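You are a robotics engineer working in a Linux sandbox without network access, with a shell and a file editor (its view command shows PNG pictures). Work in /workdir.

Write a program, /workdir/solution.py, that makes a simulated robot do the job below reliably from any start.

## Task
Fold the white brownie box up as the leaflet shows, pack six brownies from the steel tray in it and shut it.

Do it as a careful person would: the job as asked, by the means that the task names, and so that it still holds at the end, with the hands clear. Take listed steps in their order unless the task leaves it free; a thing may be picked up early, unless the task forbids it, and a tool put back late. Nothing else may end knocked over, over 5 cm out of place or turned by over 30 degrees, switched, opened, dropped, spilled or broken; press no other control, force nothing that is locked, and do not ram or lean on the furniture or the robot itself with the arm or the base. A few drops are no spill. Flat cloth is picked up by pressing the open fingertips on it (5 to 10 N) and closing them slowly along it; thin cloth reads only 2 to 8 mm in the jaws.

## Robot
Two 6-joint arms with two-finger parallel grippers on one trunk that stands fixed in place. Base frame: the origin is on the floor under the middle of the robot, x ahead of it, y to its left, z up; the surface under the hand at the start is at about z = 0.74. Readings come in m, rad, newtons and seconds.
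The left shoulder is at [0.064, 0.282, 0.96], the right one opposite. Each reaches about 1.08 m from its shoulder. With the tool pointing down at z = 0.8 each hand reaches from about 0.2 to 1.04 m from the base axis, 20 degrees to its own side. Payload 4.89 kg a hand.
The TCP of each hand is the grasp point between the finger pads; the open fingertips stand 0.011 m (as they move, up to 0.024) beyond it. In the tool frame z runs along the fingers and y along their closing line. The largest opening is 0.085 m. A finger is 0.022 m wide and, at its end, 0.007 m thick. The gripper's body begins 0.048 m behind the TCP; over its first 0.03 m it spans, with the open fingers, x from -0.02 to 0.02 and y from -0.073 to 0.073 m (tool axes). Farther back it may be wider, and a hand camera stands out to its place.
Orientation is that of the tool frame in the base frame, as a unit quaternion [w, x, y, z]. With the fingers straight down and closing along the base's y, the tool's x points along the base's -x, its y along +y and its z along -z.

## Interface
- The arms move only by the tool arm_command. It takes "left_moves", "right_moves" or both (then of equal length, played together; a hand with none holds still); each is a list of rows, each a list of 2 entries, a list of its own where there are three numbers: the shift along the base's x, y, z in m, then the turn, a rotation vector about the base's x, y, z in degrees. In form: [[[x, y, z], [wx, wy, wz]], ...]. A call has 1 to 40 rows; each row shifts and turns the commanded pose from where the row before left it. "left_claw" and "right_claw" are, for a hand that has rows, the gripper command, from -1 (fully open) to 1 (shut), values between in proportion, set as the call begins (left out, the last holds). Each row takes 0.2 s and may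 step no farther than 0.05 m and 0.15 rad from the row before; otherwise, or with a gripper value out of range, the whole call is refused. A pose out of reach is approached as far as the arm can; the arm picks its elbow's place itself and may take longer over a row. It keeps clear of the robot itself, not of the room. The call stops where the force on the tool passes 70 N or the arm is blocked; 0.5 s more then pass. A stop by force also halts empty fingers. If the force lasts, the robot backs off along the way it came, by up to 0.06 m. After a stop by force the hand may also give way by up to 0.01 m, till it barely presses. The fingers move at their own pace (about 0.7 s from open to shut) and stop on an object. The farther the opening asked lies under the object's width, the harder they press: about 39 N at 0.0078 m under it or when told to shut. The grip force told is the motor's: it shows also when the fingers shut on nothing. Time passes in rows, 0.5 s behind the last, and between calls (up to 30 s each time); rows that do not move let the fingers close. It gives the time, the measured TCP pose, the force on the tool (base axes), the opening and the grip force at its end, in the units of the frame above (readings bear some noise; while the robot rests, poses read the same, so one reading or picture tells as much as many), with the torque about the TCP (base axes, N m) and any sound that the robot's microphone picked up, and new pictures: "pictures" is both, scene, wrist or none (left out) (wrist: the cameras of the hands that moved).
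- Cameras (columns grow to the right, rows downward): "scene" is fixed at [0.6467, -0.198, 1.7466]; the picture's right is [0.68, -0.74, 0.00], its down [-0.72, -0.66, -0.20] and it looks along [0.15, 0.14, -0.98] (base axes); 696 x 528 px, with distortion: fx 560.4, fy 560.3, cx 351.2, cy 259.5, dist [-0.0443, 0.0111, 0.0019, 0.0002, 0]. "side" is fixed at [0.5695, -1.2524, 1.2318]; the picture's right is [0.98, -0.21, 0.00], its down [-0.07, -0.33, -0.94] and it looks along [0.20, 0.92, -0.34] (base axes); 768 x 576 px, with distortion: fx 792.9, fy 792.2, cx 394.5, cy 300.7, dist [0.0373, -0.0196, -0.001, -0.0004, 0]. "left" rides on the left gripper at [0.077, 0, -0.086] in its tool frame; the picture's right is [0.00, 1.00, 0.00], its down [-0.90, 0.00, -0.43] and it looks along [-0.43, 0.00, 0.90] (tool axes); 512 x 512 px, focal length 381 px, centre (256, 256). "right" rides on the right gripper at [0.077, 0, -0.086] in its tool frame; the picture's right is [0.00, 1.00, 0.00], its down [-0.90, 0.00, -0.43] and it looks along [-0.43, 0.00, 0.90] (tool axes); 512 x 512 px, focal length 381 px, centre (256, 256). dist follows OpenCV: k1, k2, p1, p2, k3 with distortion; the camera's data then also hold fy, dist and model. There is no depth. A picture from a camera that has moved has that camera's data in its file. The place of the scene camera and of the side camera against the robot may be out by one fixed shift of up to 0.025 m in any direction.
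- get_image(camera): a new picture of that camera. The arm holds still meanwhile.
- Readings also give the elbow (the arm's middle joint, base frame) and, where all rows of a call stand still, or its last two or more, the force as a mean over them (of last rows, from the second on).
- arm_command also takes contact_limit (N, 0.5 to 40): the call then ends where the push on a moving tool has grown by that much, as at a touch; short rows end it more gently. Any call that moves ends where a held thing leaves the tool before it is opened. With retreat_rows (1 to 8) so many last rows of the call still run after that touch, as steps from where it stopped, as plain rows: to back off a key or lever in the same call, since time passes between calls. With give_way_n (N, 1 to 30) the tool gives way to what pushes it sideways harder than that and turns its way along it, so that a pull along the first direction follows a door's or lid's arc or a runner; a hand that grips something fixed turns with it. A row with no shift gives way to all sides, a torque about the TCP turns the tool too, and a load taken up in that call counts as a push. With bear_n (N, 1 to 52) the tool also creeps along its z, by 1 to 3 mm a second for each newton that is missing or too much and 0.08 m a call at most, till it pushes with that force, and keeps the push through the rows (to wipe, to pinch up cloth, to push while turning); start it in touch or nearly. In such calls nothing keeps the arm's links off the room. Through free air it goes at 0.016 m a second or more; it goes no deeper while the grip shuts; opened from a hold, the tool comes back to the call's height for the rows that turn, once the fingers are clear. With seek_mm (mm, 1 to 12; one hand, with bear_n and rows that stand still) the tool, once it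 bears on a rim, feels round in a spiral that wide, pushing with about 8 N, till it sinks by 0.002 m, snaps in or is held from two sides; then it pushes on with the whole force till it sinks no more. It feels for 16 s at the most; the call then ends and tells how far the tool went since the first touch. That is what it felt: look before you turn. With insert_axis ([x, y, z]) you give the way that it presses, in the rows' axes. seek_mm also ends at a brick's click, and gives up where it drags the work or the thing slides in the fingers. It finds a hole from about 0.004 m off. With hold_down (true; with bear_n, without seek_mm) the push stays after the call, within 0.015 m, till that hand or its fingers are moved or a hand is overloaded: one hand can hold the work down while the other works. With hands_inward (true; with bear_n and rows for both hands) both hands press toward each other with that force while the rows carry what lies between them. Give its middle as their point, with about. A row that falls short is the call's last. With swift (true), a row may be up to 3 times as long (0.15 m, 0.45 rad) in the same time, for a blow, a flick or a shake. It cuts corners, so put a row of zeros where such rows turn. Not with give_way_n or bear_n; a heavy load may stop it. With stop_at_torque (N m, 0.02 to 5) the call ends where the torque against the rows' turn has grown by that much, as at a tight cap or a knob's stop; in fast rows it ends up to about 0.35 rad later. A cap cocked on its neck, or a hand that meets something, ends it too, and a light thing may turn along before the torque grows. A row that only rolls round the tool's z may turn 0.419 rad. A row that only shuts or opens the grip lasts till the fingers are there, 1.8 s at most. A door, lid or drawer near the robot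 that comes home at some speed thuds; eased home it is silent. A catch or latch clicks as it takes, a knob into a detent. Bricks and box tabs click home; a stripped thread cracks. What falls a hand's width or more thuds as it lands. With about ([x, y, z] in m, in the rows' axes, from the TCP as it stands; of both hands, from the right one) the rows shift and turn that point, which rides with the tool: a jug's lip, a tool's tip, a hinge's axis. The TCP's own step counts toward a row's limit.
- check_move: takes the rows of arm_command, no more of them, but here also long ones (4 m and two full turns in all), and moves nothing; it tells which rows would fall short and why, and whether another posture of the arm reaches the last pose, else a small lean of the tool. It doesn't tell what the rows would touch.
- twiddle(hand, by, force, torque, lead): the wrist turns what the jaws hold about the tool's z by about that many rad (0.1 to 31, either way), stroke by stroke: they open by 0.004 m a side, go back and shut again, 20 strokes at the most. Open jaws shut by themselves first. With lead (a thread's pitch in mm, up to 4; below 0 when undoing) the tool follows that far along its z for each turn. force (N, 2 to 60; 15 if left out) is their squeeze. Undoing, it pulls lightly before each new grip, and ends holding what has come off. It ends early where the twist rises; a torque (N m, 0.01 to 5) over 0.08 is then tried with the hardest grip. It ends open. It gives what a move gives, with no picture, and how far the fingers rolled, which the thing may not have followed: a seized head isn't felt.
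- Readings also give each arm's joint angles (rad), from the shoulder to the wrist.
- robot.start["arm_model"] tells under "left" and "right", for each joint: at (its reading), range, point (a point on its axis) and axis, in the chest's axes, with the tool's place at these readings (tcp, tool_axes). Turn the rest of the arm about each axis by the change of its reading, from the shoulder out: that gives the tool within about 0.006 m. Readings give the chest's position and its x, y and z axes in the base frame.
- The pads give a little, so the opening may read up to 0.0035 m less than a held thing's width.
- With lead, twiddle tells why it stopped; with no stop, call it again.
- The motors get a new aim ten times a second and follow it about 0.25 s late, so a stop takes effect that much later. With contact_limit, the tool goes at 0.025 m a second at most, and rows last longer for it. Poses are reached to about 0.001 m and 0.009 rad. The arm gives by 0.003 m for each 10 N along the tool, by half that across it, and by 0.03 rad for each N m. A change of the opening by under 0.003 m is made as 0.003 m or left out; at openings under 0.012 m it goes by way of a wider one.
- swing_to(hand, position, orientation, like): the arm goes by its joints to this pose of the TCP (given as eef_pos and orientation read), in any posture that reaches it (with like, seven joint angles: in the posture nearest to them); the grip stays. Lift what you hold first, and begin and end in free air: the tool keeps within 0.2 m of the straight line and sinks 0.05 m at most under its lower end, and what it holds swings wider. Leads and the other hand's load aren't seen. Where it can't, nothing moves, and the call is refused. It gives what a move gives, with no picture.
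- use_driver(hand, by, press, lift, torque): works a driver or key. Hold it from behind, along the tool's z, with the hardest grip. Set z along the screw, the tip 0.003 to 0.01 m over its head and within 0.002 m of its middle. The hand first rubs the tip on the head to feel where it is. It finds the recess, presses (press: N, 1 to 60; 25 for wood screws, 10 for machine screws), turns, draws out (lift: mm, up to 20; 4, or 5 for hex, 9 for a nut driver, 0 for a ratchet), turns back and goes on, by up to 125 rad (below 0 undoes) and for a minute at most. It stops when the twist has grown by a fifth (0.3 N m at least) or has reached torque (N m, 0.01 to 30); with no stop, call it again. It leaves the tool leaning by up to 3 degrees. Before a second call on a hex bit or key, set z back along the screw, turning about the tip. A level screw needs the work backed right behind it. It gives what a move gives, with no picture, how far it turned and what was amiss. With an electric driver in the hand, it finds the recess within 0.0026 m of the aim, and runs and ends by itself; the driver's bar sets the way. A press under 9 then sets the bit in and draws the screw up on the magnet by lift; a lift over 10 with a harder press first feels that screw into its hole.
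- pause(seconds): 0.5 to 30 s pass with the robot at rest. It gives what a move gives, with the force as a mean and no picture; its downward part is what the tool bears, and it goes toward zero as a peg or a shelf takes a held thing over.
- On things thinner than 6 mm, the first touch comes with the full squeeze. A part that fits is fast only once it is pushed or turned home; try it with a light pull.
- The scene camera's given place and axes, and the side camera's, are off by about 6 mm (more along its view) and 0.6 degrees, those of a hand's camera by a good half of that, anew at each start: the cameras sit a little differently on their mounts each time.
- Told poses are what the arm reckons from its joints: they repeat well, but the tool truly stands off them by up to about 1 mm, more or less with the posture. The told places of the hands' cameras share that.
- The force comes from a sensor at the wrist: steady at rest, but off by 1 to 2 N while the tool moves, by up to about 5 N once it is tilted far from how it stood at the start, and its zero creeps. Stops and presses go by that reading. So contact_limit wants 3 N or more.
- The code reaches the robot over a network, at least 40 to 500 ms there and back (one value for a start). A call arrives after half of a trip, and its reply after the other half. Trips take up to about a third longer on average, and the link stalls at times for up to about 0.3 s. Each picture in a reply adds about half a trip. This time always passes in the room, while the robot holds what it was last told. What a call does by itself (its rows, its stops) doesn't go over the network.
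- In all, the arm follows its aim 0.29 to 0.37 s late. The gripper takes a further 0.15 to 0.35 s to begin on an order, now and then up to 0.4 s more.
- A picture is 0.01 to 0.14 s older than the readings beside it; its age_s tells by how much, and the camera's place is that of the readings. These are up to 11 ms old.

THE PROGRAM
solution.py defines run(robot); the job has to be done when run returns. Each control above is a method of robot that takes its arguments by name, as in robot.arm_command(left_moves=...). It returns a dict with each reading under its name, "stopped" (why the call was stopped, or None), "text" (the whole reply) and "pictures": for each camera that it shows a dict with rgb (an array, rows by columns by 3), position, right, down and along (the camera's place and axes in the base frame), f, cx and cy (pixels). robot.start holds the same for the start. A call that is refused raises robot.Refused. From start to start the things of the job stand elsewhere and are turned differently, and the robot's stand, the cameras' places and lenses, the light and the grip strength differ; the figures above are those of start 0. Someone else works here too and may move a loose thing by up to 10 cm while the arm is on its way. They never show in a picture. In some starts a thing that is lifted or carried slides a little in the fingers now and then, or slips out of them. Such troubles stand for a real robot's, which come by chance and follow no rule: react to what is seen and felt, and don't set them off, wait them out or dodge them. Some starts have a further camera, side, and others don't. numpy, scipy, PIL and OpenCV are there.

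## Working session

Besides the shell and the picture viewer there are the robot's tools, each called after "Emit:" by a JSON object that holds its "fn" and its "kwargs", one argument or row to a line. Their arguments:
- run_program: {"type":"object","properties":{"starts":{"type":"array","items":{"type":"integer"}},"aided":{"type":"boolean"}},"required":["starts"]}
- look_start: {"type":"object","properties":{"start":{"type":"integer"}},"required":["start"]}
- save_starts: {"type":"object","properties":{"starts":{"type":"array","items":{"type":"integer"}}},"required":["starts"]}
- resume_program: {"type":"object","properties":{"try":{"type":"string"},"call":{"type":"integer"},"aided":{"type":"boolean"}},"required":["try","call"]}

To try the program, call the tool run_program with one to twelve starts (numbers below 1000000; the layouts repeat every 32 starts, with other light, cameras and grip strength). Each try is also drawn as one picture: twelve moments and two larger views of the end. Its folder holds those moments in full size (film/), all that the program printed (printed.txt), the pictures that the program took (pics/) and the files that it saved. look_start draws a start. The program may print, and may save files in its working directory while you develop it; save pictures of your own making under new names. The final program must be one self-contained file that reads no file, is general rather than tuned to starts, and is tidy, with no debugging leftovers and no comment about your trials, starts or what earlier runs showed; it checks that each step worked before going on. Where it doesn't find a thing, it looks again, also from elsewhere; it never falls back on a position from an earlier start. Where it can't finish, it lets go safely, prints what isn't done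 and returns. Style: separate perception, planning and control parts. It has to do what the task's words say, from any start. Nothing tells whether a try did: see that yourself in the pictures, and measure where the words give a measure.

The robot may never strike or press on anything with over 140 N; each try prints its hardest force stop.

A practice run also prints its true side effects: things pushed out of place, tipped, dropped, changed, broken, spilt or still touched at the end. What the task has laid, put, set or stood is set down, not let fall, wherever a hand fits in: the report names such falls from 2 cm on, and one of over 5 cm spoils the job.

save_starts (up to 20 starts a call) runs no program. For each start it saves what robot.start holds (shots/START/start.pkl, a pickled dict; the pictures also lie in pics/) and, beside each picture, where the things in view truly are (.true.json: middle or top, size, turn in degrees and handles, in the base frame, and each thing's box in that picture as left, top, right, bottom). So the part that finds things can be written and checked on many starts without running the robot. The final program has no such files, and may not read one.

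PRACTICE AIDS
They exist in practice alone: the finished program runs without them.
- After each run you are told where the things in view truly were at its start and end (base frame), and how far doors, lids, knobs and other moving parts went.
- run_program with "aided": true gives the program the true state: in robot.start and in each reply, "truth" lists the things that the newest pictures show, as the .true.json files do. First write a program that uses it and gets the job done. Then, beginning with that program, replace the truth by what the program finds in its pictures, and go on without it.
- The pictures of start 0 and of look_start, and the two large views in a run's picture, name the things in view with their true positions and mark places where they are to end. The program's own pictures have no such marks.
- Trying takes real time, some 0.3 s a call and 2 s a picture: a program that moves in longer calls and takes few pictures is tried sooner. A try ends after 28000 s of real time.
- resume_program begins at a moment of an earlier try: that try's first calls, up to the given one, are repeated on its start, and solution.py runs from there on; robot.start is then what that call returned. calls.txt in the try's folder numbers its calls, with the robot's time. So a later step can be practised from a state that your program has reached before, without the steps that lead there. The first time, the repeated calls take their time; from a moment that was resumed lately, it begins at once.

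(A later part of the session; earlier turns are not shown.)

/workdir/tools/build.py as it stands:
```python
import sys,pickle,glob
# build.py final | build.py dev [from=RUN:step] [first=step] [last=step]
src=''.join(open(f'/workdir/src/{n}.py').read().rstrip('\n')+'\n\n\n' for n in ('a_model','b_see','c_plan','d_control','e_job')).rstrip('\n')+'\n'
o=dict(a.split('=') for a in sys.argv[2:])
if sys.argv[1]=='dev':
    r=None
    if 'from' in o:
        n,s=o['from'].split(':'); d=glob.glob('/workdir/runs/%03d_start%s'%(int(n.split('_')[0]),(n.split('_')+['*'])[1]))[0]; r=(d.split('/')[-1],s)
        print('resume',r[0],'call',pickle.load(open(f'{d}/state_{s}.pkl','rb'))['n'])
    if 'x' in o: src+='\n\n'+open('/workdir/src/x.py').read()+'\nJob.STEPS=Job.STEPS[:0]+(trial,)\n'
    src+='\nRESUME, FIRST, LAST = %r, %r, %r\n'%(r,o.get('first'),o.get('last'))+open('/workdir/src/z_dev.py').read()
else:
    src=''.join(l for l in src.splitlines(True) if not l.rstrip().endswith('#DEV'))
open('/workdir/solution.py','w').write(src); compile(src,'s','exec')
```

```bash
cd /workdir; sed -n 88,180p src/a_model.py
```

```text
def distance(a, b):
    return np.linalg.norm(a.p - b.p)


TABLE_HEIGHT = 0.74
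WORK_AREA = (0.8, -0.15)     # middle of the part of the table that is searched first
CARD = 0.0028            # thickness of the board
SIDE_U = 0.0865          # crease of a side wall
SIDE_HEIGHT = 0.0522
EAR_V = 0.0883           # crease of an ear
WALL_V = 0.0917          # creases of the front wall and the back wall
WALL_HEIGHT = 0.053
WALL_TOP = 0.0068        # strip between the front wall and the inner wall
INNER_START = WALL_V + WALL_HEIGHT + WALL_TOP
INNER_HEIGHT = 0.0502
LID_LENGTH = 0.173
LID_START = -WALL_V - WALL_HEIGHT
LID_END = LID_START - LID_LENGTH
WING_U = 0.082           # crease of a lid wing
WING_HEIGHT = 0.0445
FLAP_HEIGHT = 0.0427
BROWNIE = vec(0.036, 0.036, 0.019)
BROWNIE_COUNT = 6
TRAY = vec(0.22, 0.13)
TRAY_FLOOR = 0.004
SIGN = {"near": -1, "far": 1}

# An outline runs round the panel in the flat blank; "cut" tells which of its edges are free.
Panel = namedtuple("Panel", "parent pivot axis outline cut")


def make_panels():
    def panel(parent, pivot, outward, outline, creases=(0,)):
        cut = [k not in creases for k in range(len(outline))]
        return Panel(parent, vec(*pivot, CARD / 2), np.cross(outward, Z), np.array(outline), cut)

    def strip(half, v0, v1, end_half=None):
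        end_half = end_half or half
        return [(-half, v0), (half, v0), (end_half, v1), (-end_half, v1)]

    top = WALL_V + WALL_HEIGHT
    inner, end, tip = top + WALL_TOP, top + WALL_TOP + INNER_HEIGHT, top + LID_LENGTH
    tab = [(0.0805, end), (0.065, end), (0.062, end + 0.003), (0.033, end + 0.003), (0.030, end)]
    panels = {
        "floor": panel(None, (0, 0), V, strip(SIDE_U, -WALL_V, WALL_V), range(4)),
        "front wall": panel("floor", (0, WALL_V), V, strip(0.0875, WALL_V, top), (0, 2)),
        "wall top": panel("front wall", (0, top), V, strip(0.083, top, inner), (0, 2)),
        "inner wall": panel("wall top", (0, inner), V, [(-0.083, inner), (0.083, inner)]
                            + tab + [(-u, v) for u, v in tab[::-1]]),
        "back wall": panel("floor", (0, -WALL_V), -V, strip(SIDE_U, -WALL_V, -top), (0, 2)),
        "lid": panel("back wall", (0, -top), -V, strip(WING_U, -top, -tip), range(4)),
        "flap": panel("lid", (0, -tip), -V, strip(0.077, -tip, -tip - FLAP_HEIGHT, 0.0655)),
    }
    rim = SIDE_U + SIDE_HEIGHT
    side = [(SIDE_U, -EAR_V), (SIDE_U, EAR_V), (rim, EAR_V), (rim, -EAR_V)]
    ear = [(0.0888, EAR_V), (0.137, EAR_V), (0.137, 0.127), (0.127, 0.147), (0.0888, 0.147)]
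    wing = [(WING_U, -0.3085), (WING_U, -0.150), (0.090, -0.1515), (0.099, -0.157),
            (0.106, -0.164), (0.117, -0.180), (0.1265, -0.199), (0.1265, -0.292)]
    for name, s in SIGN.items():
        panels[f"{name} side"] = panel("floor", (s * SIDE_U, 0), s * U, side * vec(s, 1), (0, 1, 3))
        panels[f"{name} wing"] = panel("lid", (s * WING_U, 0), s * U, wing * vec(s, 1))
        for place, e in (("front", 1), ("back", -1)):
            panels[f"{name} {place} ear"] = panel(f"{name} side", (0, e * EAR_V), e * V,
                                                  ear * vec(s, e))
    return panels


PANELS = make_panels()


def panel_poses(folds):
    """For each panel, the pose that takes it from the flat blank to the folded box."""
    poses = {None: Pose()}
    for name, panel in PANELS.items():
        poses[name] = poses[panel.parent] @ Pose.about(panel.pivot, panel.axis, folds.get(name, 0))
    return poses


def carried_by(name):
    """The panel and all that hang on it."""
    names = [name]
    for other, panel in PANELS.items():
        if panel.parent in names:
            names.append(other)
    return names


def side_of(name):
    """The sign of u at a side wall, an ear or a wing."""
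    return SIGN[name.split()[0]]
```

```bash
cd /workdir && cat src/c_plan.py
```

```text
# ======================================================================================
# Planning: poses and paths of the hands, in the box frame unless told otherwise
# ======================================================================================

DOWN = np.diag([-1.0, 1.0, -1.0])
EDGE_U = -0.045          # where the table ends under the blank while it is folded
STRADDLE = 0.056         # opening of the fingers round the front wall,
WALL_PINCH = 0.034       # and round both front wall and inner wall,
FORK = 0.0055            # and round a single panel, which they turn without squeezing,
CLASP = 0.06             # and round the corner of lid and back wall,
BROWNIE_FREE = 0.046     # and round a brownie
BROWNIE_GRIPS = np.linspace(0.035, 0.0322, 5)      # a narrower grip would crush it
EAR_SPLAY = -40          # where the ears rest after their side wall has been folded right over
DRAG_SLIP = 1.14         # fingertips slide a little on card that they drag
TIPPING_SLIDE = 0.013    # a blank that is tipped over the edge slides this far toward it
SLOTS = [vec(u, v, CARD) for u in (0.049, 0, -0.049) for v in (-0.031, 0.0275)]
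SPARE_SLOTS = [vec(u, v, CARD) for u, v in product(np.linspace(0.052, -0.052, 14), repeat=2)]


def axes(spin=0, lean=0, toward=90):
    """Tool axes: fingers down and closing along v, spun about z, the wrist leaned to a bearing."""
    return turn((-sin(toward), cos(toward), 0), lean) @ turn(Z, spin) @ DOWN


BEHIND = axes(0, 42, -90)
FRONT = axes(0, 42, 90)


def hand_at(tip, R, opening=0):
    """The TCP pose that has the middle between the fingertips at this point."""
    return Pose(tip - tip_length(opening) * R[:, 2], R)


def lowest(tool, opening=0):
    return (tool @ finger_points(opening))[:, 2].min()


def standing(u, v, z, R, opening=0):
    """The pose whose lowest fingertip corner is on the level z."""
    tool = hand_at(vec(u, v, z), R, opening)
    return tool.shifted((z - lowest(tool, opening)) * Z)


def drawn_back(tool, by):
    return tool.shifted(-by * tool.R[:, 2])


def raised_to(tool, height):
    return tool.shifted(max(0, height - tool.p[2]) * Z)


def viewpoint(target, standoff, R):
    """The pose from which the hand's camera sees the target, clear of the fingers."""
    return Pose(target - R @ (CAMERA.p + standoff * vec(-sin(15), 0, cos(15))), R)


def against(name, folds, spot, R, by=(0, 0, 0), floor=0.003, opening=0):
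    """The pose in which the fingers touch a panel's outside at about this spot of it.

    "by" is the part of the fingers that does so, in the tool's axes from the tip.
    """
    panel = panel_poses(folds)[name]
    tool = hand_at(panel @ vec(*spot, 0) - R @ by, R, opening)
    points = finger_points(opening)
    points = panel.inverse() @ tool @ points[points[:, 1] * by[1] >= 0]
    depth = points[inside_outline(points, PANELS[name].outline), 2].max()
    tool = tool.shifted(-depth * panel.R[:, 2])
    return drawn_back(tool, max(0, floor - lowest(tool, opening)) / -R[2, 2])


def steps(start, end, step=10):
    return np.linspace(start, end, int(np.ceil(abs(end - start) / step)) + 1)


def tray_corners(brownies):
    """The corners of the tray under two rows of three brownies, in the base frame."""
    places = np.array([brownie.p[:2] for brownie in brownies])
    directions = np.linalg.svd(places - places.mean(0))[2]
    return places.mean(0) + (TRAY / 2 * [(1, 1), (1, -1), (-1, -1), (-1, 1)]) @ directions


def work_place(box, table_edge, tray):
    """Where the blank is folded: square to the table, clear of the tray, partly over the edge."""
    return Pose.flat(table_edge - EDGE_U, tray[:, 1].min() - 0.24, box.p[2], 0)


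def packing_place(box, table_edge, tray):
    """Where the box is packed and shut: wholly on the table, next to the tray."""
    return Pose((table_edge + 0.1, tray[:, 1].min() - 0.155, box.p[2]))


def squaring_push(yaw, card_top):
    """A push on the flat blank's near edge that turns it back by this angle: path and effect."""
    # Pushed at one end, it swings about a point beyond its middle.
    u, v, centre = (-0.082, 0.174, -0.21) if yaw > 0 else (-0.1265, -0.26, 0.11)
    touch = standing(u - FINGER_HALF_WIDTH, v, card_top - CARD / 2, axes())
    swings = [Pose.about(centre * V, Z, -angle) for angle in steps(0, yaw, 5)]
    return [touch.shifted(-0.008 * U)] + [swing @ touch for swing in swings], swings[-1]


def side_arc(name, start, end, lean=0, rake=0):
    """Folds a side wall. While it is low, the fingers lean outward as a ramp under its rim."""
    s, path = side_of(name), []
    for angle in steps(start, end):
        radius = np.interp(angle, [90, 140], [SIDE_HEIGHT, 0.044])
        overlap = np.interp(angle, [90, 140], [0.018, 0])
        R = turn(s * V, np.interp(angle, [35, 90], [lean, 0])) @ axes(0, rake, -90)
        tool = against(name, {name: angle}, (s * (SIDE_U + radius), -0.045), R,
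                       (s * FINGER_HALF_WIDTH, 0, -overlap), floor=0.003 if s > 0 else -1)
        path.append(tool.shifted(np.interp(angle, [125, 150], [0, -0.006]) * Z))
    return path


def far_side_lift(lean, rake):
    """Down beyond the far side wall, in under its rim when the blank is tipped, and up with it."""
    arc = side_arc("far side", 30, 110, lean, rake) + side_arc("far side", 110, 50, 0, rake)
    ramp = standing(SIDE_U + 0.046 - 0.0001 * lean, -0.045, 0.003, arc[0].R)
    return [ramp.shifted(vec(0.022, 0, 0.04)), ramp.shifted(0.022 * U), ramp] + arc


def ear_twist(name, start, end):
    """Astride an ear from above, the fingers turn it and at once keep its side wall upright."""
    s, e = side_of(name), 1 if "front" in name else -1
    square = hand_at(vec(s * (SIDE_U - 0.05), e * EAR_V, 0.028), axes(0, 15, 90 - 90 * s), FORK)
    return [Pose.about(vec(s * SIDE_U, e * EAR_V, 0), s * e * Z, angle - 90) @ square
            for angle in steps(start, end, 8)]


def front_wall_arc(edge_u):
    """From under the inner wall's overhanging corner till the front wall stands."""
    end = INNER_START + INNER_HEIGHT
    return [against("inner wall", {"front wall": angle},
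                    (np.interp(angle, [20, 90], [edge_u - 0.026, -0.02]), end),
                    axes(0, np.interp(angle, [20, 80], [42, 30])), (0, -FINGER_BACK, -0.018), -1)
            for angle in steps(-5, 90, 9)]


def rolled(over):
    top = np.interp(over, [0, 130, 180], [0, 95, 90])
    return {"front wall": 90, "wall top": top, "inner wall": over - top}


def roll_over(over, opening=None):
    """One fingertip on the inner wall when it is so far over, the other outside the front wall."""
    R = axes(0, np.interp(over, [85, 130], [30, 0]))
    tip = panel_poses(rolled(over))["inner wall"] @ vec(-0.01, INNER_START + 0.036, 0)
    opening = opening or (WALL_V + CARD / 2 - tip[1]) / R[1, 1]
    return hand_at(tip + opening / 2 * R[:, 1], R, opening), opening


def wall_pinch():
    """The fingers upright round both walls, the outer one on the front wall."""
    return hand_at(vec(-0.01, WALL_V + CARD / 2 - WALL_PINCH / 2, 0.006), axes(), WALL_PINCH)


def wall_squeeze():
    """The same, but centred on the double wall as it is when finished."""
    return wall_pinch().shifted((WALL_PINCH - WALL_TOP - CARD) / 2 * V)


def back_wall_arc(start, end):
    """The fingers carry the lid up by the corner of its near wing, which is off the table."""
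    return [against("near wing", {"back wall": min(angle, 90), "lid": max(angle - 90, 0)},
                    (-0.096, np.interp(angle, [30, 70], [-0.305, -0.285])), BEHIND,
                    (0, FINGER_BACK, np.interp(angle, [30, 70], [-0.02, 0])), -1)
            for angle in steps(start, end, 8)]


def astride(name, folds, tip, opening):
    """The fingers on both sides of a wing or the flap, come from the lid's free end."""
    return panel_poses(folds)[name] @ hand_at(vec(*tip), np.column_stack([-U, Z, V]), opening)


def twist_path(name, folds):
    """Astride a wing or the flap, the fingers turn it over and back to where it then rests."""
    if name == "flap":
        spot, over = (0, LID_END - 0.018), 115
    else:
        spot, over = (side_of(name) * (WING_U + 0.032), -0.274), 110
    return [astride(name, {**folds, name: angle}, (*spot, CARD / 2), FORK)
            for angle in (*steps(folds.get(name, 0), over), *steps(over, over - 55))]


def wing_push(name, wall, angle):
    """The side of the shut fingers on a wing, when the back wall and the wing have these angles."""
    s = side_of(name)
    radius = np.interp(angle, [90, 140], [WING_HEIGHT, 0.035])
    overlap = np.interp(angle, [90, 140], [0.018, 0])
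    flat = against(name, {name: angle}, (s * (WING_U + radius), -0.222), axes(),
                   (s * FINGER_HALF_WIDTH, 0, -overlap))
    return panel_poses({"back wall": wall})["lid"] @ flat


def wing_crease(name, wall):
    """Stands a wing up, takes the lid down to the table by it, and there folds it right over."""
    return ([wing_push(name, wall, angle) for angle in steps(20, 98)]
            + [wing_push(name, angle, 98) for angle in steps(wall, 0)]
            + [wing_push(name, 0, angle) for angle in steps(98, 178)])


def beyond_walls(points):
    """How far the points are beyond the inner faces of the box's walls; below 0 inside."""
    return np.max(abs(points[..., :2] - (0, -0.0017)) - 0.085, -1)


def is_packed(brownie):
    """Whether it lies in the box and leaves room for the wings and the flap."""
    corners = brownie @ (BROWNIE * list(product((-0.5, 0.5), (-0.5, 0.5), (0,))))
    return beyond_walls(corners).max() < -0.01


def is_clear(slot, brownie):
    """Whether another brownie fits in this slot beside it."""
    spread = BROWNIE[0] / 2 * (abs(cos(brownie.yaw)) + abs(sin(brownie.yaw)))
    return abs(brownie.p - slot).max() > BROWNIE[0] / 2 + spread + 0.002


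def finger_room(tool, brownies):
    """The least gap between the fingers, open round a brownie, and other brownies or the walls."""
    points = tool @ finger_points(BROWNIE_FREE)
    low = points[points[:, 2] < WALL_HEIGHT]
    inside = beyond_walls(tool.p) < 0
    gaps = [-beyond_walls(low).max() - 0.001 if inside else beyond_walls(low).min() - 0.012]
    low = points[points[:, 2] < BROWNIE[2] + TRAY_FLOOR]
    gaps += [abs(brownie.inverse() @ low)[:, :2].max(1).min() - BROWNIE[0] / 2
             for brownie in brownies]
    return min(gaps)


def transfers(brownie, others, spins):
    """Pairs of poses in which a hand could take this brownie and set it down in a free slot."""
    for lean in (8, 15, 22):
        hold = standing(0, 0, 0.003, axes(0, lean, 180), BROWNIE_GRIPS[-1])
        takes = (Pose.flat(*brownie.p, wrap(brownie.yaw, 90) + spin) @ hold for spin in spins)
        leaves = (Pose.flat(*slot, spin).shifted(0.0005 * Z) @ hold
                  for spin in (0, -90) for slot in SLOTS + SPARE_SLOTS
                  if all(is_clear(slot, other) for other in others))
        leave = next((pose for pose in leaves if finger_room(pose, others) > 0), None)
        yield from ((take, leave) for take in takes if leave and finger_room(take, others) > 0)


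def flap_lift(flap, wall):
    """The shut fingers under the bent flap, by which they lift the lid."""
    radius = np.interp(wall + flap, [40, 60], [FLAP_HEIGHT, 0.022])
    overlap = np.interp(wall + flap, [40, 60], [0.022, 0.004])
    return against("flap", {"back wall": wall, "flap": flap}, (0, LID_END - radius), BEHIND,
                   (0, FINGER_BACK, -overlap))


def lid_push(angle):
    """The shut fingers behind the lid; low down on it they keep the back wall upright."""
    radius = np.interp(angle, [45, 85], [LID_LENGTH - 0.02, 0.018])
    by = (0, np.interp(angle, [90, 138], [FINGER_END, 0]), 0)
    folds = {"back wall": min(angle, 90), "lid": max(angle - 90, 0)}
    return against("lid", folds, (0, LID_START - radius), BEHIND, by)


def lid_clasp(angle):
    """One open finger on the lid, when it is folded so far, and the other behind the back wall."""
    radius = CLASP * BEHIND[1, 1] / sin(angle)
    tip = panel_poses({"back wall": 90, "lid": angle})["lid"] @ vec(0, LID_START - radius, 0)
    return hand_at(tip - CLASP / 2 * BEHIND[:, 1], BEHIND, CLASP)


def flap_tuck(lid, flap):
    folds = {"back wall": 90, "lid": lid, "flap": flap}
    return against("flap", folds, (0, LID_END - 0.02), FRONT, (0, -FINGER_END, 0))
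```

View /workdir/runs/068_start4005/film.png

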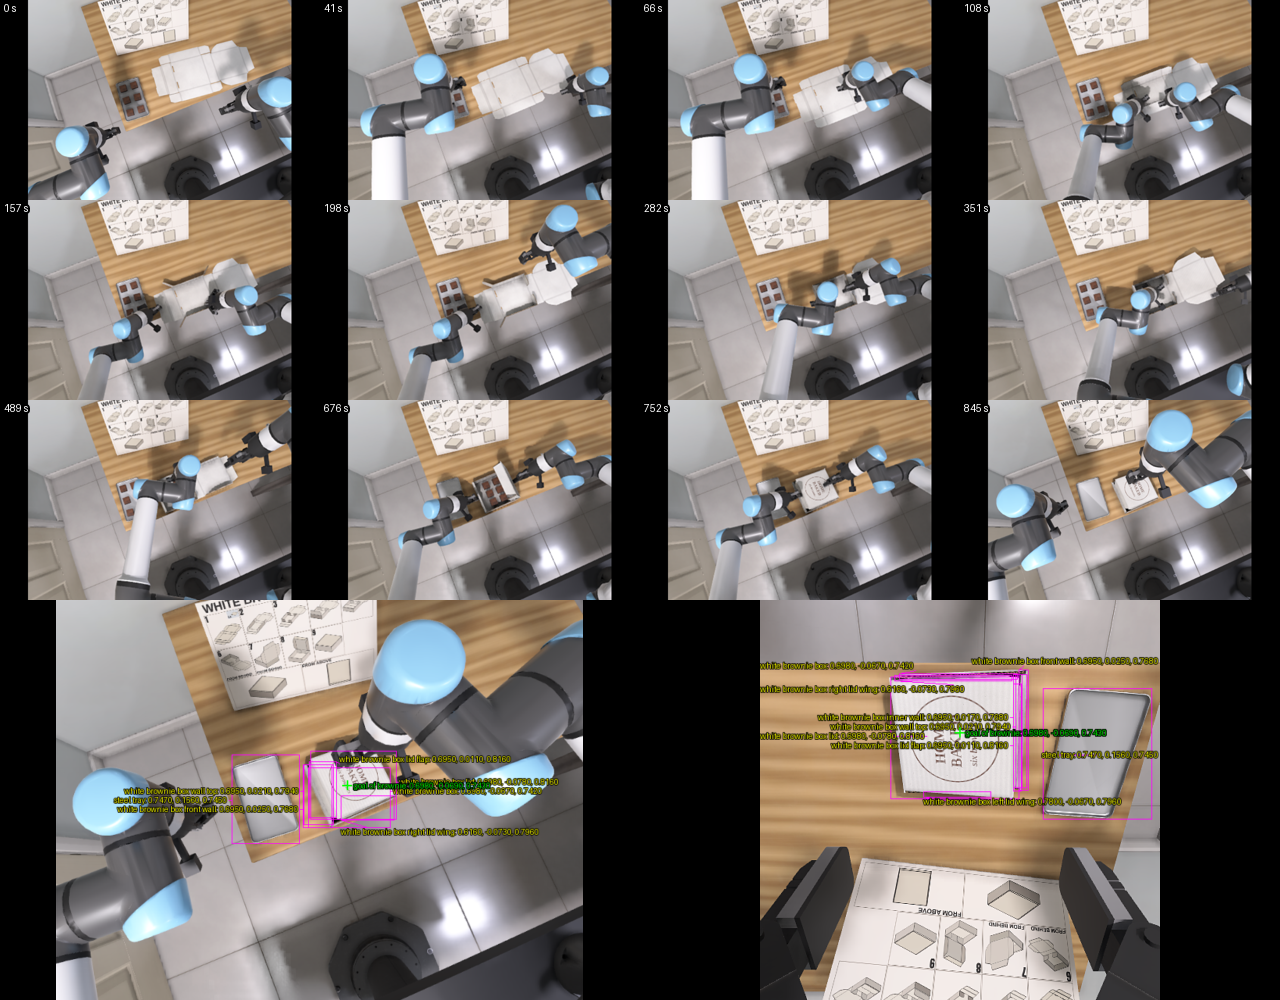

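```bash
cd /workdir && for s in 068_start4000 068_start4002 068_start4005 068_start4009 065_start3034; do echo "--- $s"; awk '{printf "%s", ($4=="arm_command"?"a":$4=="pause"?"p":"I")}' runs/$s/calls.txt | sed 's/./&/g' | cut -c60-190; done; grep -n "" runs/068_start4005/calls.txt | sed -n 104,150p | cut -d: -f2 | tr '\n' ';'; echo; sed -n '/== fold_front_wall/,/== raise_back/p' runs/067_start777780/log.txt | grep -v "match\|look_from" | cut -c1-210 | sed 's/ w0.0//g; s/(-0 /(0 /g; s/ -0\b/ 0/g'
```

```text
--- 068_start4000
aapaaaIaIaaaaaaaapaaaaaaapaaaaaIaIaaaapaaaaaaapaaaaaIaIaaaaaaaaaaaaaaaaaapaaaaaIaaaaaaaaaaaaaaIaIaaaaaaaaaaaaaaaaaaaaIaIaaaaaaaaIaI
--- 068_start4002
aapaaaIaIaaaaaaaapaaaaaaapaaaaaIaIaaaapaaaaaaapaaaaaIaIaaaaaaaaaaaaaaaaapaaaaaIaaaaaaaaaaaaaaIaIaaaaaaaaaaaaaaaaaaaaIaIaaaaaaaaIaIa
--- 068_start4005
aapaaaIaIaaaaaaaapaaaaaaapaaaaaIaIaaaapaaaaaaapaaaaaIaIaaaaaaaaaaaaaaaaapaaaaaIaaaaaaaaaaaaaaIaIaaaaaaaaaaaaaaaaaaaaIaIaaaaaaaaIaIa
--- 068_start4009
aapaaaIaIaaaaaaaapaaaaaaapaaaaaIaIaaaapaaaaaaapaaaaaIaIaaaaaaaaaaaaaaaaaapaaaaaIaaaaaaaaaaaaaaaIaIaaaaaaaaaaaaaaaaaaaaIaIaaaaaaaaIa
--- 065_start3034
aaaaaaaIaIaaapaaaapaaaIaIaaaaaaaapaaaaaaapaaaaaIaIaaaapaaaaaaapaaaaaIaIaaaaaaaaaaaaaaaaapaaaaaIaaaaaaaaaaaaaaIaIaaaaaaaaaaaaaaaaaaa
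104 233.4 s arm_command;105 239.5 s arm_command;106 244.1 s pause;107 246.7 s arm_command;108 248.3 s arm_command;109 249.7 s arm_command;110 250.8 s arm_command;111 253.2 s arm_command;112 253.3 s get_image;113 254.8 s arm_command;114 254.9 s get_image;115 259.5 s arm_command;116 262.6 s arm_command;117 264.4 s arm_command;118 266.8 s arm_command;119 268.4 s arm_command;120 270.3 s arm_command;121 274.5 s arm_command;122 275.9 s arm_command;123 278.5 s arm_command;124 280.6 s arm_command;125 282.0 s arm_command;126 283.9 s arm_command;127 285.6 s arm_command;128 286.8 s arm_command;129 288.3 s arm_command;130 290.4 s arm_command;131 292.2 s arm_command;132 293.8 s pause;133 295.2 s arm_command;134 296.8 s arm_command;135 298.4 s arm_command;136 299.6 s arm_command;137 301.4 s arm_command;138 301.5 s get_image;139 305.7 s arm_command;140 307.1 s arm_command;141 309.0 s arm_command;142 310.4 s arm_command;143 311.4 s arm_command;144 315.0 s arm_command;145 318.0 s arm_command;146 321.2 s arm_command;147 323.0 s arm_command;148 332.7 s arm_command;149 336.6 s arm_command;150 337.8 s arm_command;
== fold_front_wall after call 120 real 478
#121 314s pin R(5 -72 88.4) F(-2 2 -2)
#122 317s pin R(5 -73 30.6) F(-1 2 -2)
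#123 319s pin R(5 -73 23.3) F(-8 0 28) B(0 0 0 y0 t0)
#124 322s roll_front_wall L(2 202 41.5) F(0 1 1)
#125 324s roll_front_wall L(-61 239 12.7) F(1 1 1)
#126 326s roll_front_wall L(-61 240 -16.3) F(0 1 2) B(0 0 0 y1 t0)
#127 330s roll_front_wall L(-21 113 110.1) F(0 3 0) fw=83 wt=7 iw=6
#128 331s roll_front_wall L(-10 117 99.5) F(0 3 0) w56.4 nfe=90 fw=90 wt=10 iw=8 ffe=90
#129 334s roll_front_wall L(-10 83 64.1) F(1 3 4) w56.8 g0.7 r:F(-4 3 28) B(1 0 0 y1 t0) nfe=95 wt=75 iw=13 ffe=94
#130 336s roll_front_wall L(-9 77 61.9) F(0 1 5) w43.5 g3.5 nfe=93 wt=94 ffe=92
#131 338s roll_front_wall L(-9 75 59.0) F(-1 0 2) w39.6 g1.5 wt=97 iw=22 stopped in row 3 (left hand): the held thing left the tool
#132 340s roll_front_wall L(-9 75 57.6) F(0 0 5) w38.8 g1.0
#133 342s roll_front_wall L(-10 77 52.9) F(-2 0 3) w33.2 g1.6 nfe=91 iw=37 ffe=91 stopped in row 2 (left hand): the held thing left the tool
#134 343s roll_front_wall L(-9 77 52.8) F(0 0 6) w32.8 g1.6
#135 345s roll_front_wall L(-9 76 31.3) F(-1 2 6) w33.6 g2.6 iw=53
#136 347s squeeze_walls R(5 -72 41.6) F(-2 2 -2)
#137 349s squeeze_walls L(-9 88 28.8) F(0 0 0) w33.2 g2.3 B(1 12 1 y1 t0) iw=55 stopped in row 2 (left hand): the held thing left the tool
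#138 351s squeeze_walls L(-10 89 29.5) F(0 -1 0) w33.6 g3.0 B(0 12 1 y1 t0)
#139 352s squeeze_walls L(-10 88 30.5) F(0 1 1) w22.0 g20.6 B(0 6 1 y1 t1) fw=89 wt=83 iw=82
   p w18.1 g16.2
   p w16.8 g13.7
   p w9.2 g17.5
#143 360s squeeze_walls L(-10 88 29.3) F(1 0 1) w34.4 B(0 1 1 y1 t0) wt=78 iw=101
#144 362s squeeze_walls L(-10 89 100.3) F(0 0 0) w34.4
#145 364s squeeze_walls L(-3 212 107.7) F(0 0 1) w34.4 ns=90 fs=90
#146 366s locate R(5 -73 95.9) F(-2 2 -3)
#149 373s pin R(1 86 96.0) F(0 0 0) B(0 1 1 y0 t0)
#150 374s pin R(-1 86 83.7) F(0 0 0)
#151 376s pin R(0 87 77.8) F(-7 -4 28) B(0 1 2 y0 t1) wt=93 iw=86 heard: click, click
#152 378s press_tabs R(0 86 93.8) F(-1 0 -1) B(0 1 1 y-1 t0) wt=95 iw=84
#153 380s press_tabs R(-1 87 107.7) F(-1 0 -1)
== raise_back_wall after call 153 real 583
```

```bash
cd /workdir && for d in runs/068_start* runs/065_start* ; do echo -n "${d:5} "; awk '{printf "%s", ($4=="arm_command"?"a":$4=="pause"?"p":"I")}' $d/calls.txt | sed 's/.*pppaaaa*I/../' ; echo; done; python3 tools/build.py dev
```

```text
068_start4000 ..aaaIaaaaaaaaaaaaaaaaaapaaapaI
068_start4001 ..aaaIaaaaaaaaaaaaaaaaaapaaapaI
068_start4002 ..aaaIaaaaaaaaaaaaaaaaaapaaapaI
068_start4003 ..aaaIaaaaaaaaaaaaaaaaaapaaapaI
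068_start4005 ..aaaIaaaaaaaaaaaaaaaaaapaaapaIaIaaIaIaaaaaaaaaaaaaaapaaapaIaIaaIaaaaaaaaaaaaaaapaaapaIaIaa
068_start4006 ..aaaIaaaaaaaaaaaaaaaaaapaaapaI
068_start4007 ..aaaIaaaaaaaaaaaaaaaaaapaaapaI
068_start4008 ..aaaIaaaaaaaaaaaaaaaaaapaaapaI
068_start4009 ..aaaIaaaaaaaaaaaaaaaaaapaaapaIaIaaIaIaaaaaaaaaaaaaaapaaapaI
068_start4010 ..aaaIaaaaaaaaaaaaaaaaaapaaapaI
068_start4011 ..aaaIaaaaaaaaaaaaaaaaaapaaapaI
068_start640020 ..aaaIaaaaaaaaaaaaaaaaaapaaapaI
065_start3020 ..aaaIaaaaaaaaaaaaaaaaaapaaapaI
065_start3021 ..aaaIaaaaaaaaaaaaaaaaaapaaapaI
065_start3022 ..aaaIaaaaaaaaaaaaaaaaaapaaapaI
065_start3023 ..aaaIaaaaaaaaaaaaaaaaaapaaapaI
065_start3024 ..aaaIaaaaaaaaaaaaaaaaaapaaapaI
065_start3025 ..aaaIaaaaaaaaaaaaaaaaaapaaapaI
065_start3029 ..aaaIaaaaaaaaaaaaaaaaaapaaapaI
065_start3033 ..aaaIaaaaaaaaaaaaaaaaaapaaapaI
065_start3034 ..aaaIaaaaaaaaaaaaaaaaaapaaapaIaIaaIaIaaaaaaaaaaaaaaaapaaapaI
065_start3038 ..aaaIaaaaaaaaaaaaaaaaaapaaapaI
065_start500019 ..aaaIaaaaaaaaaaaaaaaaaapaaapaI
065_start777780 aIaIaaIIaIaaaaaaaIaaaaaIaaaaaIaaaaaIaaaaaIaaaaaIaaaaaIaaaaaIaaaaaIaaaaaaaIaa
```

Emit:
{"fn": "run_program", "kwargs": {
  "starts": [4005,4009,3034],
  "aided": true
}}

```text
start 4005: the program ran to its end; ended at 886 s after 447 calls; force stops 0; side effects: none; picture: runs/069_start4005/film.png
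truly, at the start (base frame, m): white brownie box middle [0.764, -0.193, 0.741], turned 173.0 degrees; brownie middle [0.682, 0.191, 0.753], turned -97.0 degrees; white brownie box inside top [0.763, -0.195, 0.743], turned 173.0 degrees; brownie middle [0.75, 0.186, 0.753], turned -91.0 degrees; brownie middle [0.745, 0.126, 0.753], turned -97.0 degrees; brownie middle [0.813, 0.121, 0.753], turned -91.0 degrees; brownie middle [0.677, 0.131, 0.753], turned -94.0 degrees; brownie middle [0.817, 0.181, 0.753], turned -94.0 degrees; white brownie box right side middle [0.651, -0.18, 0.741], turned to 0.0 degrees (shut 90.0, open 0.0); white brownie box right back ear middle [0.638, -0.297, 0.741], turned to 0.0 degrees (shut 90.0, open 0.0); steel tray middle [0.747, 0.156, 0.745], turned -94.0 degrees; white brownie box right front ear middle [0.665, -0.063, 0.741], turned to -0.0 degrees (shut 90.0, open 0.0); white brownie box right lid wing middle [0.634, -0.414, 0.741], turned to 0.0 degrees (shut 90.0, open 0.0); white brownie box back wall middle [0.75, -0.311, 0.741], turned to -0.0 degrees (shut 90.0, open 0.0); white brownie box lid middle [0.737, -0.423, 0.741], turned to 0.0 degrees (shut 90.0, open 0.0); white brownie box front wall middle [0.778, -0.076, 0.741], turned to -0.0 degrees (shut 90.0, open 0.0)
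truly, at the end (base frame, m): white brownie box middle [0.698, -0.067, 0.742], turned -178.0 degrees; brownie middle [0.75, -0.095, 0.753], turned -88.0 degrees; white brownie box inside top [0.699, -0.069, 0.743], turned -178.0 degrees; brownie middle [0.748, -0.038, 0.753], turned -87.0 degrees; brownie middle [0.702, -0.098, 0.753], turned -88.0 degrees; brownie middle [0.698, -0.04, 0.753], turned -87.0 degrees; brownie middle [0.652, -0.1, 0.753], turned 2.0 degrees; brownie middle [0.651, -0.042, 0.753], turned -88.0 degrees; white brownie box lid middle [0.699, -0.078, 0.816], turned to 79.4 degrees (shut 90.0, open 0.0); steel tray middle [0.747, 0.156, 0.745], turned -94.0 degrees; white brownie box lid flap middle [0.696, 0.011, 0.816], turned to 89.6 degrees (shut 90.0, open 0.0); white brownie box right lid wing middle [0.617, -0.073, 0.796], turned to 89.7 degrees (shut 90.0, open 0.0); white brownie box wall top middle [0.695, 0.021, 0.794], turned to 95.0 degrees (shut 90.0, open 0.0); white brownie box left lid wing middle [0.781, -0.067, 0.796], turned to 89.7 degrees (shut 90.0, open 0.0); white brownie box right side middle [0.612, -0.071, 0.768], turned to 90.1 degrees (shut 90.0, open 0.0); white brownie box inner wall middle [0.695, 0.017, 0.768], turned to 84.2 degrees (shut 90.0, open 0.0)
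truly, parts that move: white brownie box right side turns from 90 (shut) to 0 (open) degrees: 0 at the start, 0 to 160.8 on the way, 90.1 at the end; white brownie box right back ear turns from 90 (shut) to 0 (open) degrees: 0 at the start, -77.7 to 151.1 on the way, 89.4 at the end; white brownie box right front ear turns from 90 (shut) to 0 (open) degrees: -0 at the start, -77.8 to 150.6 on the way, 89.6 at the end; white brownie box right lid wing turns from 90 (shut) to 0 (open) degrees: 0 at the start, 0 to 172 on the way, 89.7 at the end; white brownie box back wall turns from 90 (shut) to 0 (open) degrees: -0 at the start, -0.3 to 90.5 on the way, 86.3 at the end; white brownie box lid turns from 90 (shut) to 0 (open) degrees: 0 at the start, -2.4 to 79.5 on the way, 79.4 at the end; white brownie box front wall turns from 90 (shut) to 0 (open) degrees: -0 at the start, -0 to 90.5 on the way, 89.5 at the end; white brownie box left back ear turns from 90 (shut) to 0 (open) degrees: 0 at the start, -78.1 to 149.6 on the way, 89.4 at the end

start 4009: the program ran to its end; ended at 785 s after 401 calls; force stops 0; side effects: none; picture: runs/069_start4009/film.png
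truly, at the start (base frame, m): white brownie box middle [0.776, -0.175, 0.741], turned -171.0 degrees; brownie middle [0.883, 0.107, 0.753], turned -70.0 degrees; white brownie box inside top [0.776, -0.176, 0.743], turned -171.0 degrees; brownie middle [0.818, 0.087, 0.753], turned -76.0 degrees; brownie middle [0.753, 0.068, 0.753], turned -73.0 degrees; brownie middle [0.736, 0.125, 0.753], turned -76.0 degrees; brownie middle [0.866, 0.164, 0.753], turned -73.0 degrees; brownie middle [0.801, 0.145, 0.753], turned -70.0 degrees; white brownie box right side middle [0.664, -0.193, 0.741], turned to -0.0 degrees (shut 90.0, open 0.0); white brownie box right front ear middle [0.646, -0.076, 0.741], turned to -0.0 degrees (shut 90.0, open 0.0); white brownie box right back ear middle [0.683, -0.309, 0.741], turned to 0.0 degrees (shut 90.0, open 0.0); white brownie box front wall middle [0.757, -0.058, 0.741], turned to -0.0 degrees (shut 90.0, open 0.0); white brownie box wall top middle [0.753, -0.028, 0.741], turned to -0.0 degrees (shut 90.0, open 0.0); white brownie box back wall middle [0.795, -0.291, 0.741], turned to -0.0 degrees (shut 90.0, open 0.0); white brownie box inner wall middle [0.748, 0.001, 0.741], turned to -0.0 degrees (shut 90.0, open 0.0); white brownie box right lid wing middle [0.712, -0.423, 0.741], turned to 0.0 degrees (shut 90.0, open 0.0)
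truly, at the end (base frame, m): white brownie box middle [0.698, -0.135, 0.741], turned -178.0 degrees; brownie middle [0.752, -0.164, 0.752], turned -87.0 degrees; white brownie box inside top [0.698, -0.137, 0.743], turned -178.0 degrees; brownie middle [0.749, -0.106, 0.752], turned 2.0 degrees; brownie middle [0.701, -0.166, 0.752], turned -88.0 degrees; brownie middle [0.7, -0.108, 0.752], turned -88.0 degrees; brownie middle [0.652, -0.169, 0.752], turned -88.0 degrees; brownie middle [0.65, -0.11, 0.752], turned -88.0 degrees; white brownie box lid middle [0.698, -0.142, 0.794], turned to 92.4 degrees (shut 90.0, open 0.0); steel tray middle [0.809, 0.116, 0.745], turned -73.0 degrees; white brownie box wall top middle [0.694, -0.046, 0.794], turned to 93.6 degrees (shut 90.0, open 0.0); white brownie box right lid wing middle [0.616, -0.142, 0.774], turned to 89.8 degrees (shut 90.0, open 0.0); white brownie box lid flap middle [0.695, -0.055, 0.772], turned to 87.3 degrees (shut 90.0, open 0.0); white brownie box right side middle [0.611, -0.138, 0.768], turned to 90.0 degrees (shut 90.0, open 0.0); white brownie box left lid wing middle [0.78, -0.135, 0.774], turned to 89.9 degrees (shut 90.0, open 0.0); white brownie box inner wall middle [0.694, -0.05, 0.768], turned to 85.6 degrees (shut 90.0, open 0.0)
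truly, parts that move: white brownie box right side turns from 90 (shut) to 0 (open) degrees: -0 at the start, -0 to 161.2 on the way, 90 at the end; white brownie box right front ear turns from 90 (shut) to 0 (open) degrees: -0 at the start, -78.9 to 151 on the way, 89.6 at the end; white brownie box right back ear turns from 90 (shut) to 0 (open) degrees: 0 at the start, -78.9 to 147.5 on the way, 89.5 at the end; white brownie box front wall turns from 90 (shut) to 0 (open) degrees: -0 at the start, -0.7 to 90.5 on the way, 89.5 at the end; white brownie box wall top turns from 90 (shut) to 0 (open) degrees: -0 at the start, -0.1 to 98.2 on the way, 93.6 at the end; white brownie box back wall turns from 90 (shut) to 0 (open) degrees: -0 at the start, -0.4 to 90.5 on the way, 87.6 at the end; white brownie box inner wall turns from 90 (shut) to 0 (open) degrees: -0 at the start, -0 to 108.6 on the way, 85.6 at the end; white brownie box right lid wing turns from 90 (shut) to 0 (open) degrees: 0 at the start, 0 to 172 on the way, 89.8 at the end

start 3034: the program ran to its end; ended at 739 s after 366 calls; force stops 0; side effects: none; picture: runs/069_start3034/film.png
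truly, at the start (base frame, m): white brownie box middle [0.759, -0.096, 0.741], turned 145.0 degrees; brownie middle [0.729, 0.199, 0.753], turned -95.0 degrees; white brownie box inside top [0.758, -0.097, 0.743], turned 145.0 degrees; brownie middle [0.661, 0.202, 0.753], turned -92.0 degrees; brownie middle [0.799, 0.256, 0.753], turned -92.0 degrees; brownie middle [0.797, 0.196, 0.753], turned -89.0 degrees; brownie middle [0.663, 0.262, 0.753], turned -95.0 degrees; brownie middle [0.731, 0.259, 0.753], turned -89.0 degrees; white brownie box back wall middle [0.691, -0.193, 0.741], turned to -0.0 degrees (shut 90.0, open 0.0); white brownie box right back ear middle [0.599, -0.128, 0.741], turned to 0.0 degrees (shut 90.0, open 0.0); white brownie box lid middle [0.626, -0.286, 0.741], turned to -0.0 degrees (shut 90.0, open 0.0); white brownie box left back ear middle [0.784, -0.257, 0.741], turned to 0.0 degrees (shut 90.0, open 0.0); white brownie box right lid wing middle [0.54, -0.229, 0.741], turned to 0.0 degrees (shut 90.0, open 0.0); white brownie box left lid wing middle [0.709, -0.347, 0.741], turned to 0.0 degrees (shut 90.0, open 0.0); white brownie box right side middle [0.666, -0.031, 0.741], turned to 0.0 degrees (shut 90.0, open 0.0); white brownie box left side middle [0.852, -0.161, 0.741], turned to -0.0 degrees (shut 90.0, open 0.0)
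truly, at the end (base frame, m): white brownie box middle [0.694, 0.002, 0.741], turned -176.0 degrees; brownie middle [0.745, -0.026, 0.752], turned -86.0 degrees; white brownie box inside top [0.694, 0.0, 0.743], turned -176.0 degrees; brownie middle [0.743, 0.033, 0.752], turned -86.0 degrees; brownie middle [0.695, -0.03, 0.752], turned -86.0 degrees; brownie middle [0.693, 0.029, 0.752], turned -86.0 degrees; brownie middle [0.648, -0.033, 0.752], turned -86.0 degrees; brownie middle [0.644, 0.027, 0.752], turned -86.0 degrees; steel tray middle [0.73, 0.229, 0.745], turned -92.0 degrees; white brownie box lid middle [0.694, -0.005, 0.794], turned to 92.5 degrees (shut 90.0, open 0.0); white brownie box wall top middle [0.688, 0.09, 0.794], turned to 93.7 degrees (shut 90.0, open 0.0); white brownie box right lid wing middle [0.612, -0.007, 0.774], turned to 89.9 degrees (shut 90.0, open 0.0); white brownie box lid flap middle [0.689, 0.082, 0.772], turned to 87.2 degrees (shut 90.0, open 0.0); white brownie box right side middle [0.608, -0.004, 0.768], turned to 90.4 degrees (shut 90.0, open 0.0); white brownie box left lid wing middle [0.776, 0.004, 0.774], turned to 89.8 degrees (shut 90.0, open 0.0); white brownie box inner wall middle [0.688, 0.086, 0.768], turned to 85.5 degrees (shut 90.0, open 0.0)
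truly, parts that move: white brownie box back wall turns from 90 (shut) to 0 (open) degrees: -0 at the start, -0.2 to 90.5 on the way, 87.6 at the end; white brownie box right back ear turns from 90 (shut) to 0 (open) degrees: 0 at the start, -78 to 148.9 on the way, 89.5 at the end; white brownie box lid turns from 90 (shut) to 0 (open) degrees: -0 at the start, -2.4 to 92.5 on the way, 92.5 at the end; white brownie box left back ear turns from 90 (shut) to 0 (open) degrees: 0 at the start, -78.7 to 150.3 on the way, 89.5 at the end; white brownie box right lid wing turns from 90 (shut) to 0 (open) degrees: 0 at the start, 0 to 172 on the way, 89.9 at the end; white brownie box left lid wing turns from 90 (shut) to 0 (open) degrees: 0 at the start, 0 to 172 on the way, 89.8 at the end; white brownie box right side turns from 90 (shut) to 0 (open) degrees: 0 at the start, 0 to 160.9 on the way, 90.4 at the end; white brownie box left side turns from 90 (shut) to 0 (open) degrees: -0 at the start, -0 to 161.1 on the way, 90.4 at the end
```

```bash
cd /workdir; python3 tools/build.py final; ls runs/069_start4005 | head -30 | tr '\n' ' '; echo; sed -n '/== shut/,$p' runs/069_start4005/log.txt | grep -v "look_from" | uniq | cut -c1-200 | sed 's/ w0.0//g; s/(-0 /(0 /g; s/ -0\b/ 0/g' | head -75
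```

```text
calls.txt film film.png log.txt pics printed.txt solution.py state_bend_lid_parts.pkl state_crease_wings.pkl state_fold_ears.pkl state_fold_front_wall.pkl state_pack.pkl state_raise_back_wall.pkl state_raise_sides.pkl state_shut.pkl state_slide_to_edge.pkl state_slide_to_tray.pkl state_survey.pkl v000.pkl v002.pkl v004.pkl v007.pkl v008.pkl v010.pkl v018.pkl v024.pkl v032.pkl v040.pkl v051.pkl v053.pkl 
== shut after call 358 real 824
#359 689s park_left L(-1 341 220.4) F(-1 0 0) w85.2
#360 690s locate R(-37 -216 318.3) F(0 -2 1) w84.8
   match 0.88 [ 0.6983 0.0701] 1.6 err [ 0.3 0.1]
#363 697s brace L(0 128 44.6) F(0 0 2) R(0 -397 40.5) F(0 -1 2) B(0 0 0 y-1 t0)
#364 698s brace L(0 115 44.4) F(-1 0 2)
#365 707s lift_lid R(0 -53 247.1) F(1 -2 4) B(0 2 0 y-1 t0) lid=12 lf=70
#366 714s lift_lid R(0 -348 73.1) F(0 -1 2) lid=-0 lf=54
#367 715s lift_lid R(0 -388 72.8) F(0 -1 2)
#368 723s lower_lid R(-1 -117 86.1) F(0 -3 3) B(0 2 0 y0 t0) bw=75 lid=32
#369 726s lower_lid R(-1 -96 85.7) F(0 -3 4) nbe=90 bw=90 lid=37
#370 728s lower_lid R(-1 -95 85.0) F(0 -2 2) w60.0 B(0 2 0 y-1 t0) lid=40
#371 729s lower_lid R(0 -82 70.6) F(0 -1 5) w60.4 g1.2 fbe=90
#372 731s tuck_flap L(0 165 54.3) F(0 -1 2) lid=62
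#373 734s tuck_flap L(0 102 149.6) F(0 -1 2)
#374 737s tuck_flap L(1 90 118.3) F(0 3 4) B(1 1 0 y-1 t0) bw=85 lid=72 lf=94
#375 738s tuck_flap L(0 96 100.9) F(0 2 4) R(0 -83 65.0) F(0 -4 4) w60.4 g1.7 B(0 0 0 y-1 t0) lid=77 lf=92
#376 739s tuck_flap L(1 98 90.1) F(0 2 5) R(0 -84 61.7) F(0 -4 4) w60.4 g1.4 B(1 -1 0 y-1 t0) lid=79 lf=90
#377 741s tuck_flap L(1 100 78.2) F(0 3 6) R(0 -83 60.2) F(-1 -5 7) w60.8 g2.1
#378 742s tuck_flap L(1 114 79.7) F(0 -1 3)
#379 744s press_lid L(0 77 117.0) F(-3 1 20) B(1 0 0 y-1 t0)
#380 746s press_lid L(0 77 116.7) F(0 0 4) B(1 0 1 y-1 t0) stopped in row 2 (left hand): the force on the tool changed by as much as was asked; the commanded pose now lies on the row's line, as f
#382 752s press_lid R(0 -137 119.2) F(0 -1 1) w60.0 B(0 -1 1 y0 t0)
#383 754s park_left L(-1 339 219.3) F(-1 1 0)
#384 756s is_shut R(0 -137 300.0) F(0 -1 2) w60.0
   match 0.53 [ 0.6982 0.0714] 2.0 err [ 0.2 0.4]
   match 0.52 [ 0.7039 0.0707] 1.3 err [5.9 0.3]
   match 0.48 [ 0.6982 0.0752] 1.9 err [ 0.2 -4.2]
   match 0.52 [ 0.7039 0.0708] 1.3 err [5.9 0.2]
   match 0.56 [ 0.6986 0.0705] 1.6 err [0.6 0.5]
   match 0.44 [ 0.7036 0.0703] 1.9 err [5.6 0.7]
   match 0.45 [ 0.7062 0.0712] -3.9 err [ 8.2 0.2]
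   match 0.54 [ 0.701  0.0709] 0.0 err [3.  0.1]
RETRY shut
#390 766s locate R(-31 0 319.0) F(0 -1 0) w84.8
   match 0.57 [ 0.6985 0.07  ] 1.6 err [0.5 1. ]
   match 0.53 [ 0.7033 0.0697] 2.0 err [5.3 1.3]
   match 0.46 [ 0.7096 0.0707] -6.9 err [11.6  0.3]
   match 0.53 [ 0.7011 0.0689] 0.3 err [3.1 2.1]
   match 0.78 [ 0.6984 0.0698] 1.6 err [0.4 1.2]
#395 775s brace L(1 129 43.8) F(0 0 3) R(0 -397 41.3) F(0 -2 2)
#396 776s brace L(-1 114 44.7) F(0 0 2)
#397 784s lower_lid R(0 -116 85.3) F(-1 -2 2)
#398 787s lower_lid R(-1 -96 85.4) F(0 -1 1)
#399 788s lower_lid R(0 -95 85.1) F(0 -2 2) w60.0
#400 790s lower_lid R(0 -82 69.7) F(0 -1 2) w60.0 B(0 2 0 y0 t0)
#401 791s tuck_flap L(0 164 55.0) F(0 -1 3)
#402 795s tuck_flap L(-1 103 148.7) F(-1 -1 3)
#403 797s tuck_flap L(-1 90 117.3) F(0 0 3)
#404 799s tuck_flap L(0 96 101.1) F(1 2 4) R(0 -84 63.8) F(-1 -3 1) w60.4 B(0 0 0 y0 t0)
#405 800s tuck_flap L(0 98 90.2) F(0 1 5) R(0 -83 61.1) F(0 -3 3) w60.4 g0.7
#406 801s tuck_flap L(1 100 79.3) F(0 3 7) R(0 -83 59.7) F(-1 -2 8) w60.8 g3.0
#407 802s tuck_flap L(0 114 80.5) F(0 -1 2)
#408 805s press_lid L(0 76 117.0) F(-4 2 21)
#409 806s press_lid L(1 77 116.7) F(-2 0 6) B(0 0 1 y0 t0) stopped in row 2 (left hand): the force on the tool changed by as much as was asked; the commanded pose now lies on the row's line, as f
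#411 812s press_lid R(1 -137 118.3) F(-1 -1 2) w60.0 B(0 -1 1 y0 t0)
#412 815s park_left L(-1 338 219.3) F(-1 0 0)
#413 817s is_shut R(0 -138 299.5) F(-1 -2 2) w60.0
   match 0.51 [ 0.699  0.0708] 1.4 err [1.  0.2]
   match 0.52 [ 0.7038 0.0703] 1.7 err [5.8 0.7]
   match 0.46 [ 0.6994 0.0752] 1.3 err [ 1.4 -4.2]
   match 0.52 [ 0.7039 0.0704] 1.7 err [5.9 0.6]
   match 0.57 [ 0.6983 0.0705] 1.9 err [0.3 0.5]
   match 0.45 [ 0.7033 0.0703] 2.2 err [5.3 0.7]
   match 0.46 [ 0.709  0.0696] -6.4 err [11.   1.4]
   match 0.54 [ 0.7004 0.0711] 0.6 err [ 2.4 0.1]
RETRY shut
#419 828s locate R(-32 0 320.2) F(0 -1 0) w85.2
   match 0.56 [ 0.6981 0.0699] 1.9 err [0.1 1.1]
   match 0.64 [ 0.698  0.0672] 1.8 err [0.  3.8]
#422 835s brace L(0 130 44.5) F(0 -1 3) R(0 -396 40.6) F(-1 -1 2) B(0 -4 1 y0 t0)
#423 836s brace L(0 115 44.6) F(0 0 3)
#424 844s lower_lid R(0 -117 84.7) F(0 -1 2)
#425 847s lower_lid R(0 -95 85.5) F(-1 -2 2)
#426 849s lower_lid R(0 -94 85.1) F(-1 -1 1) w60.4
```

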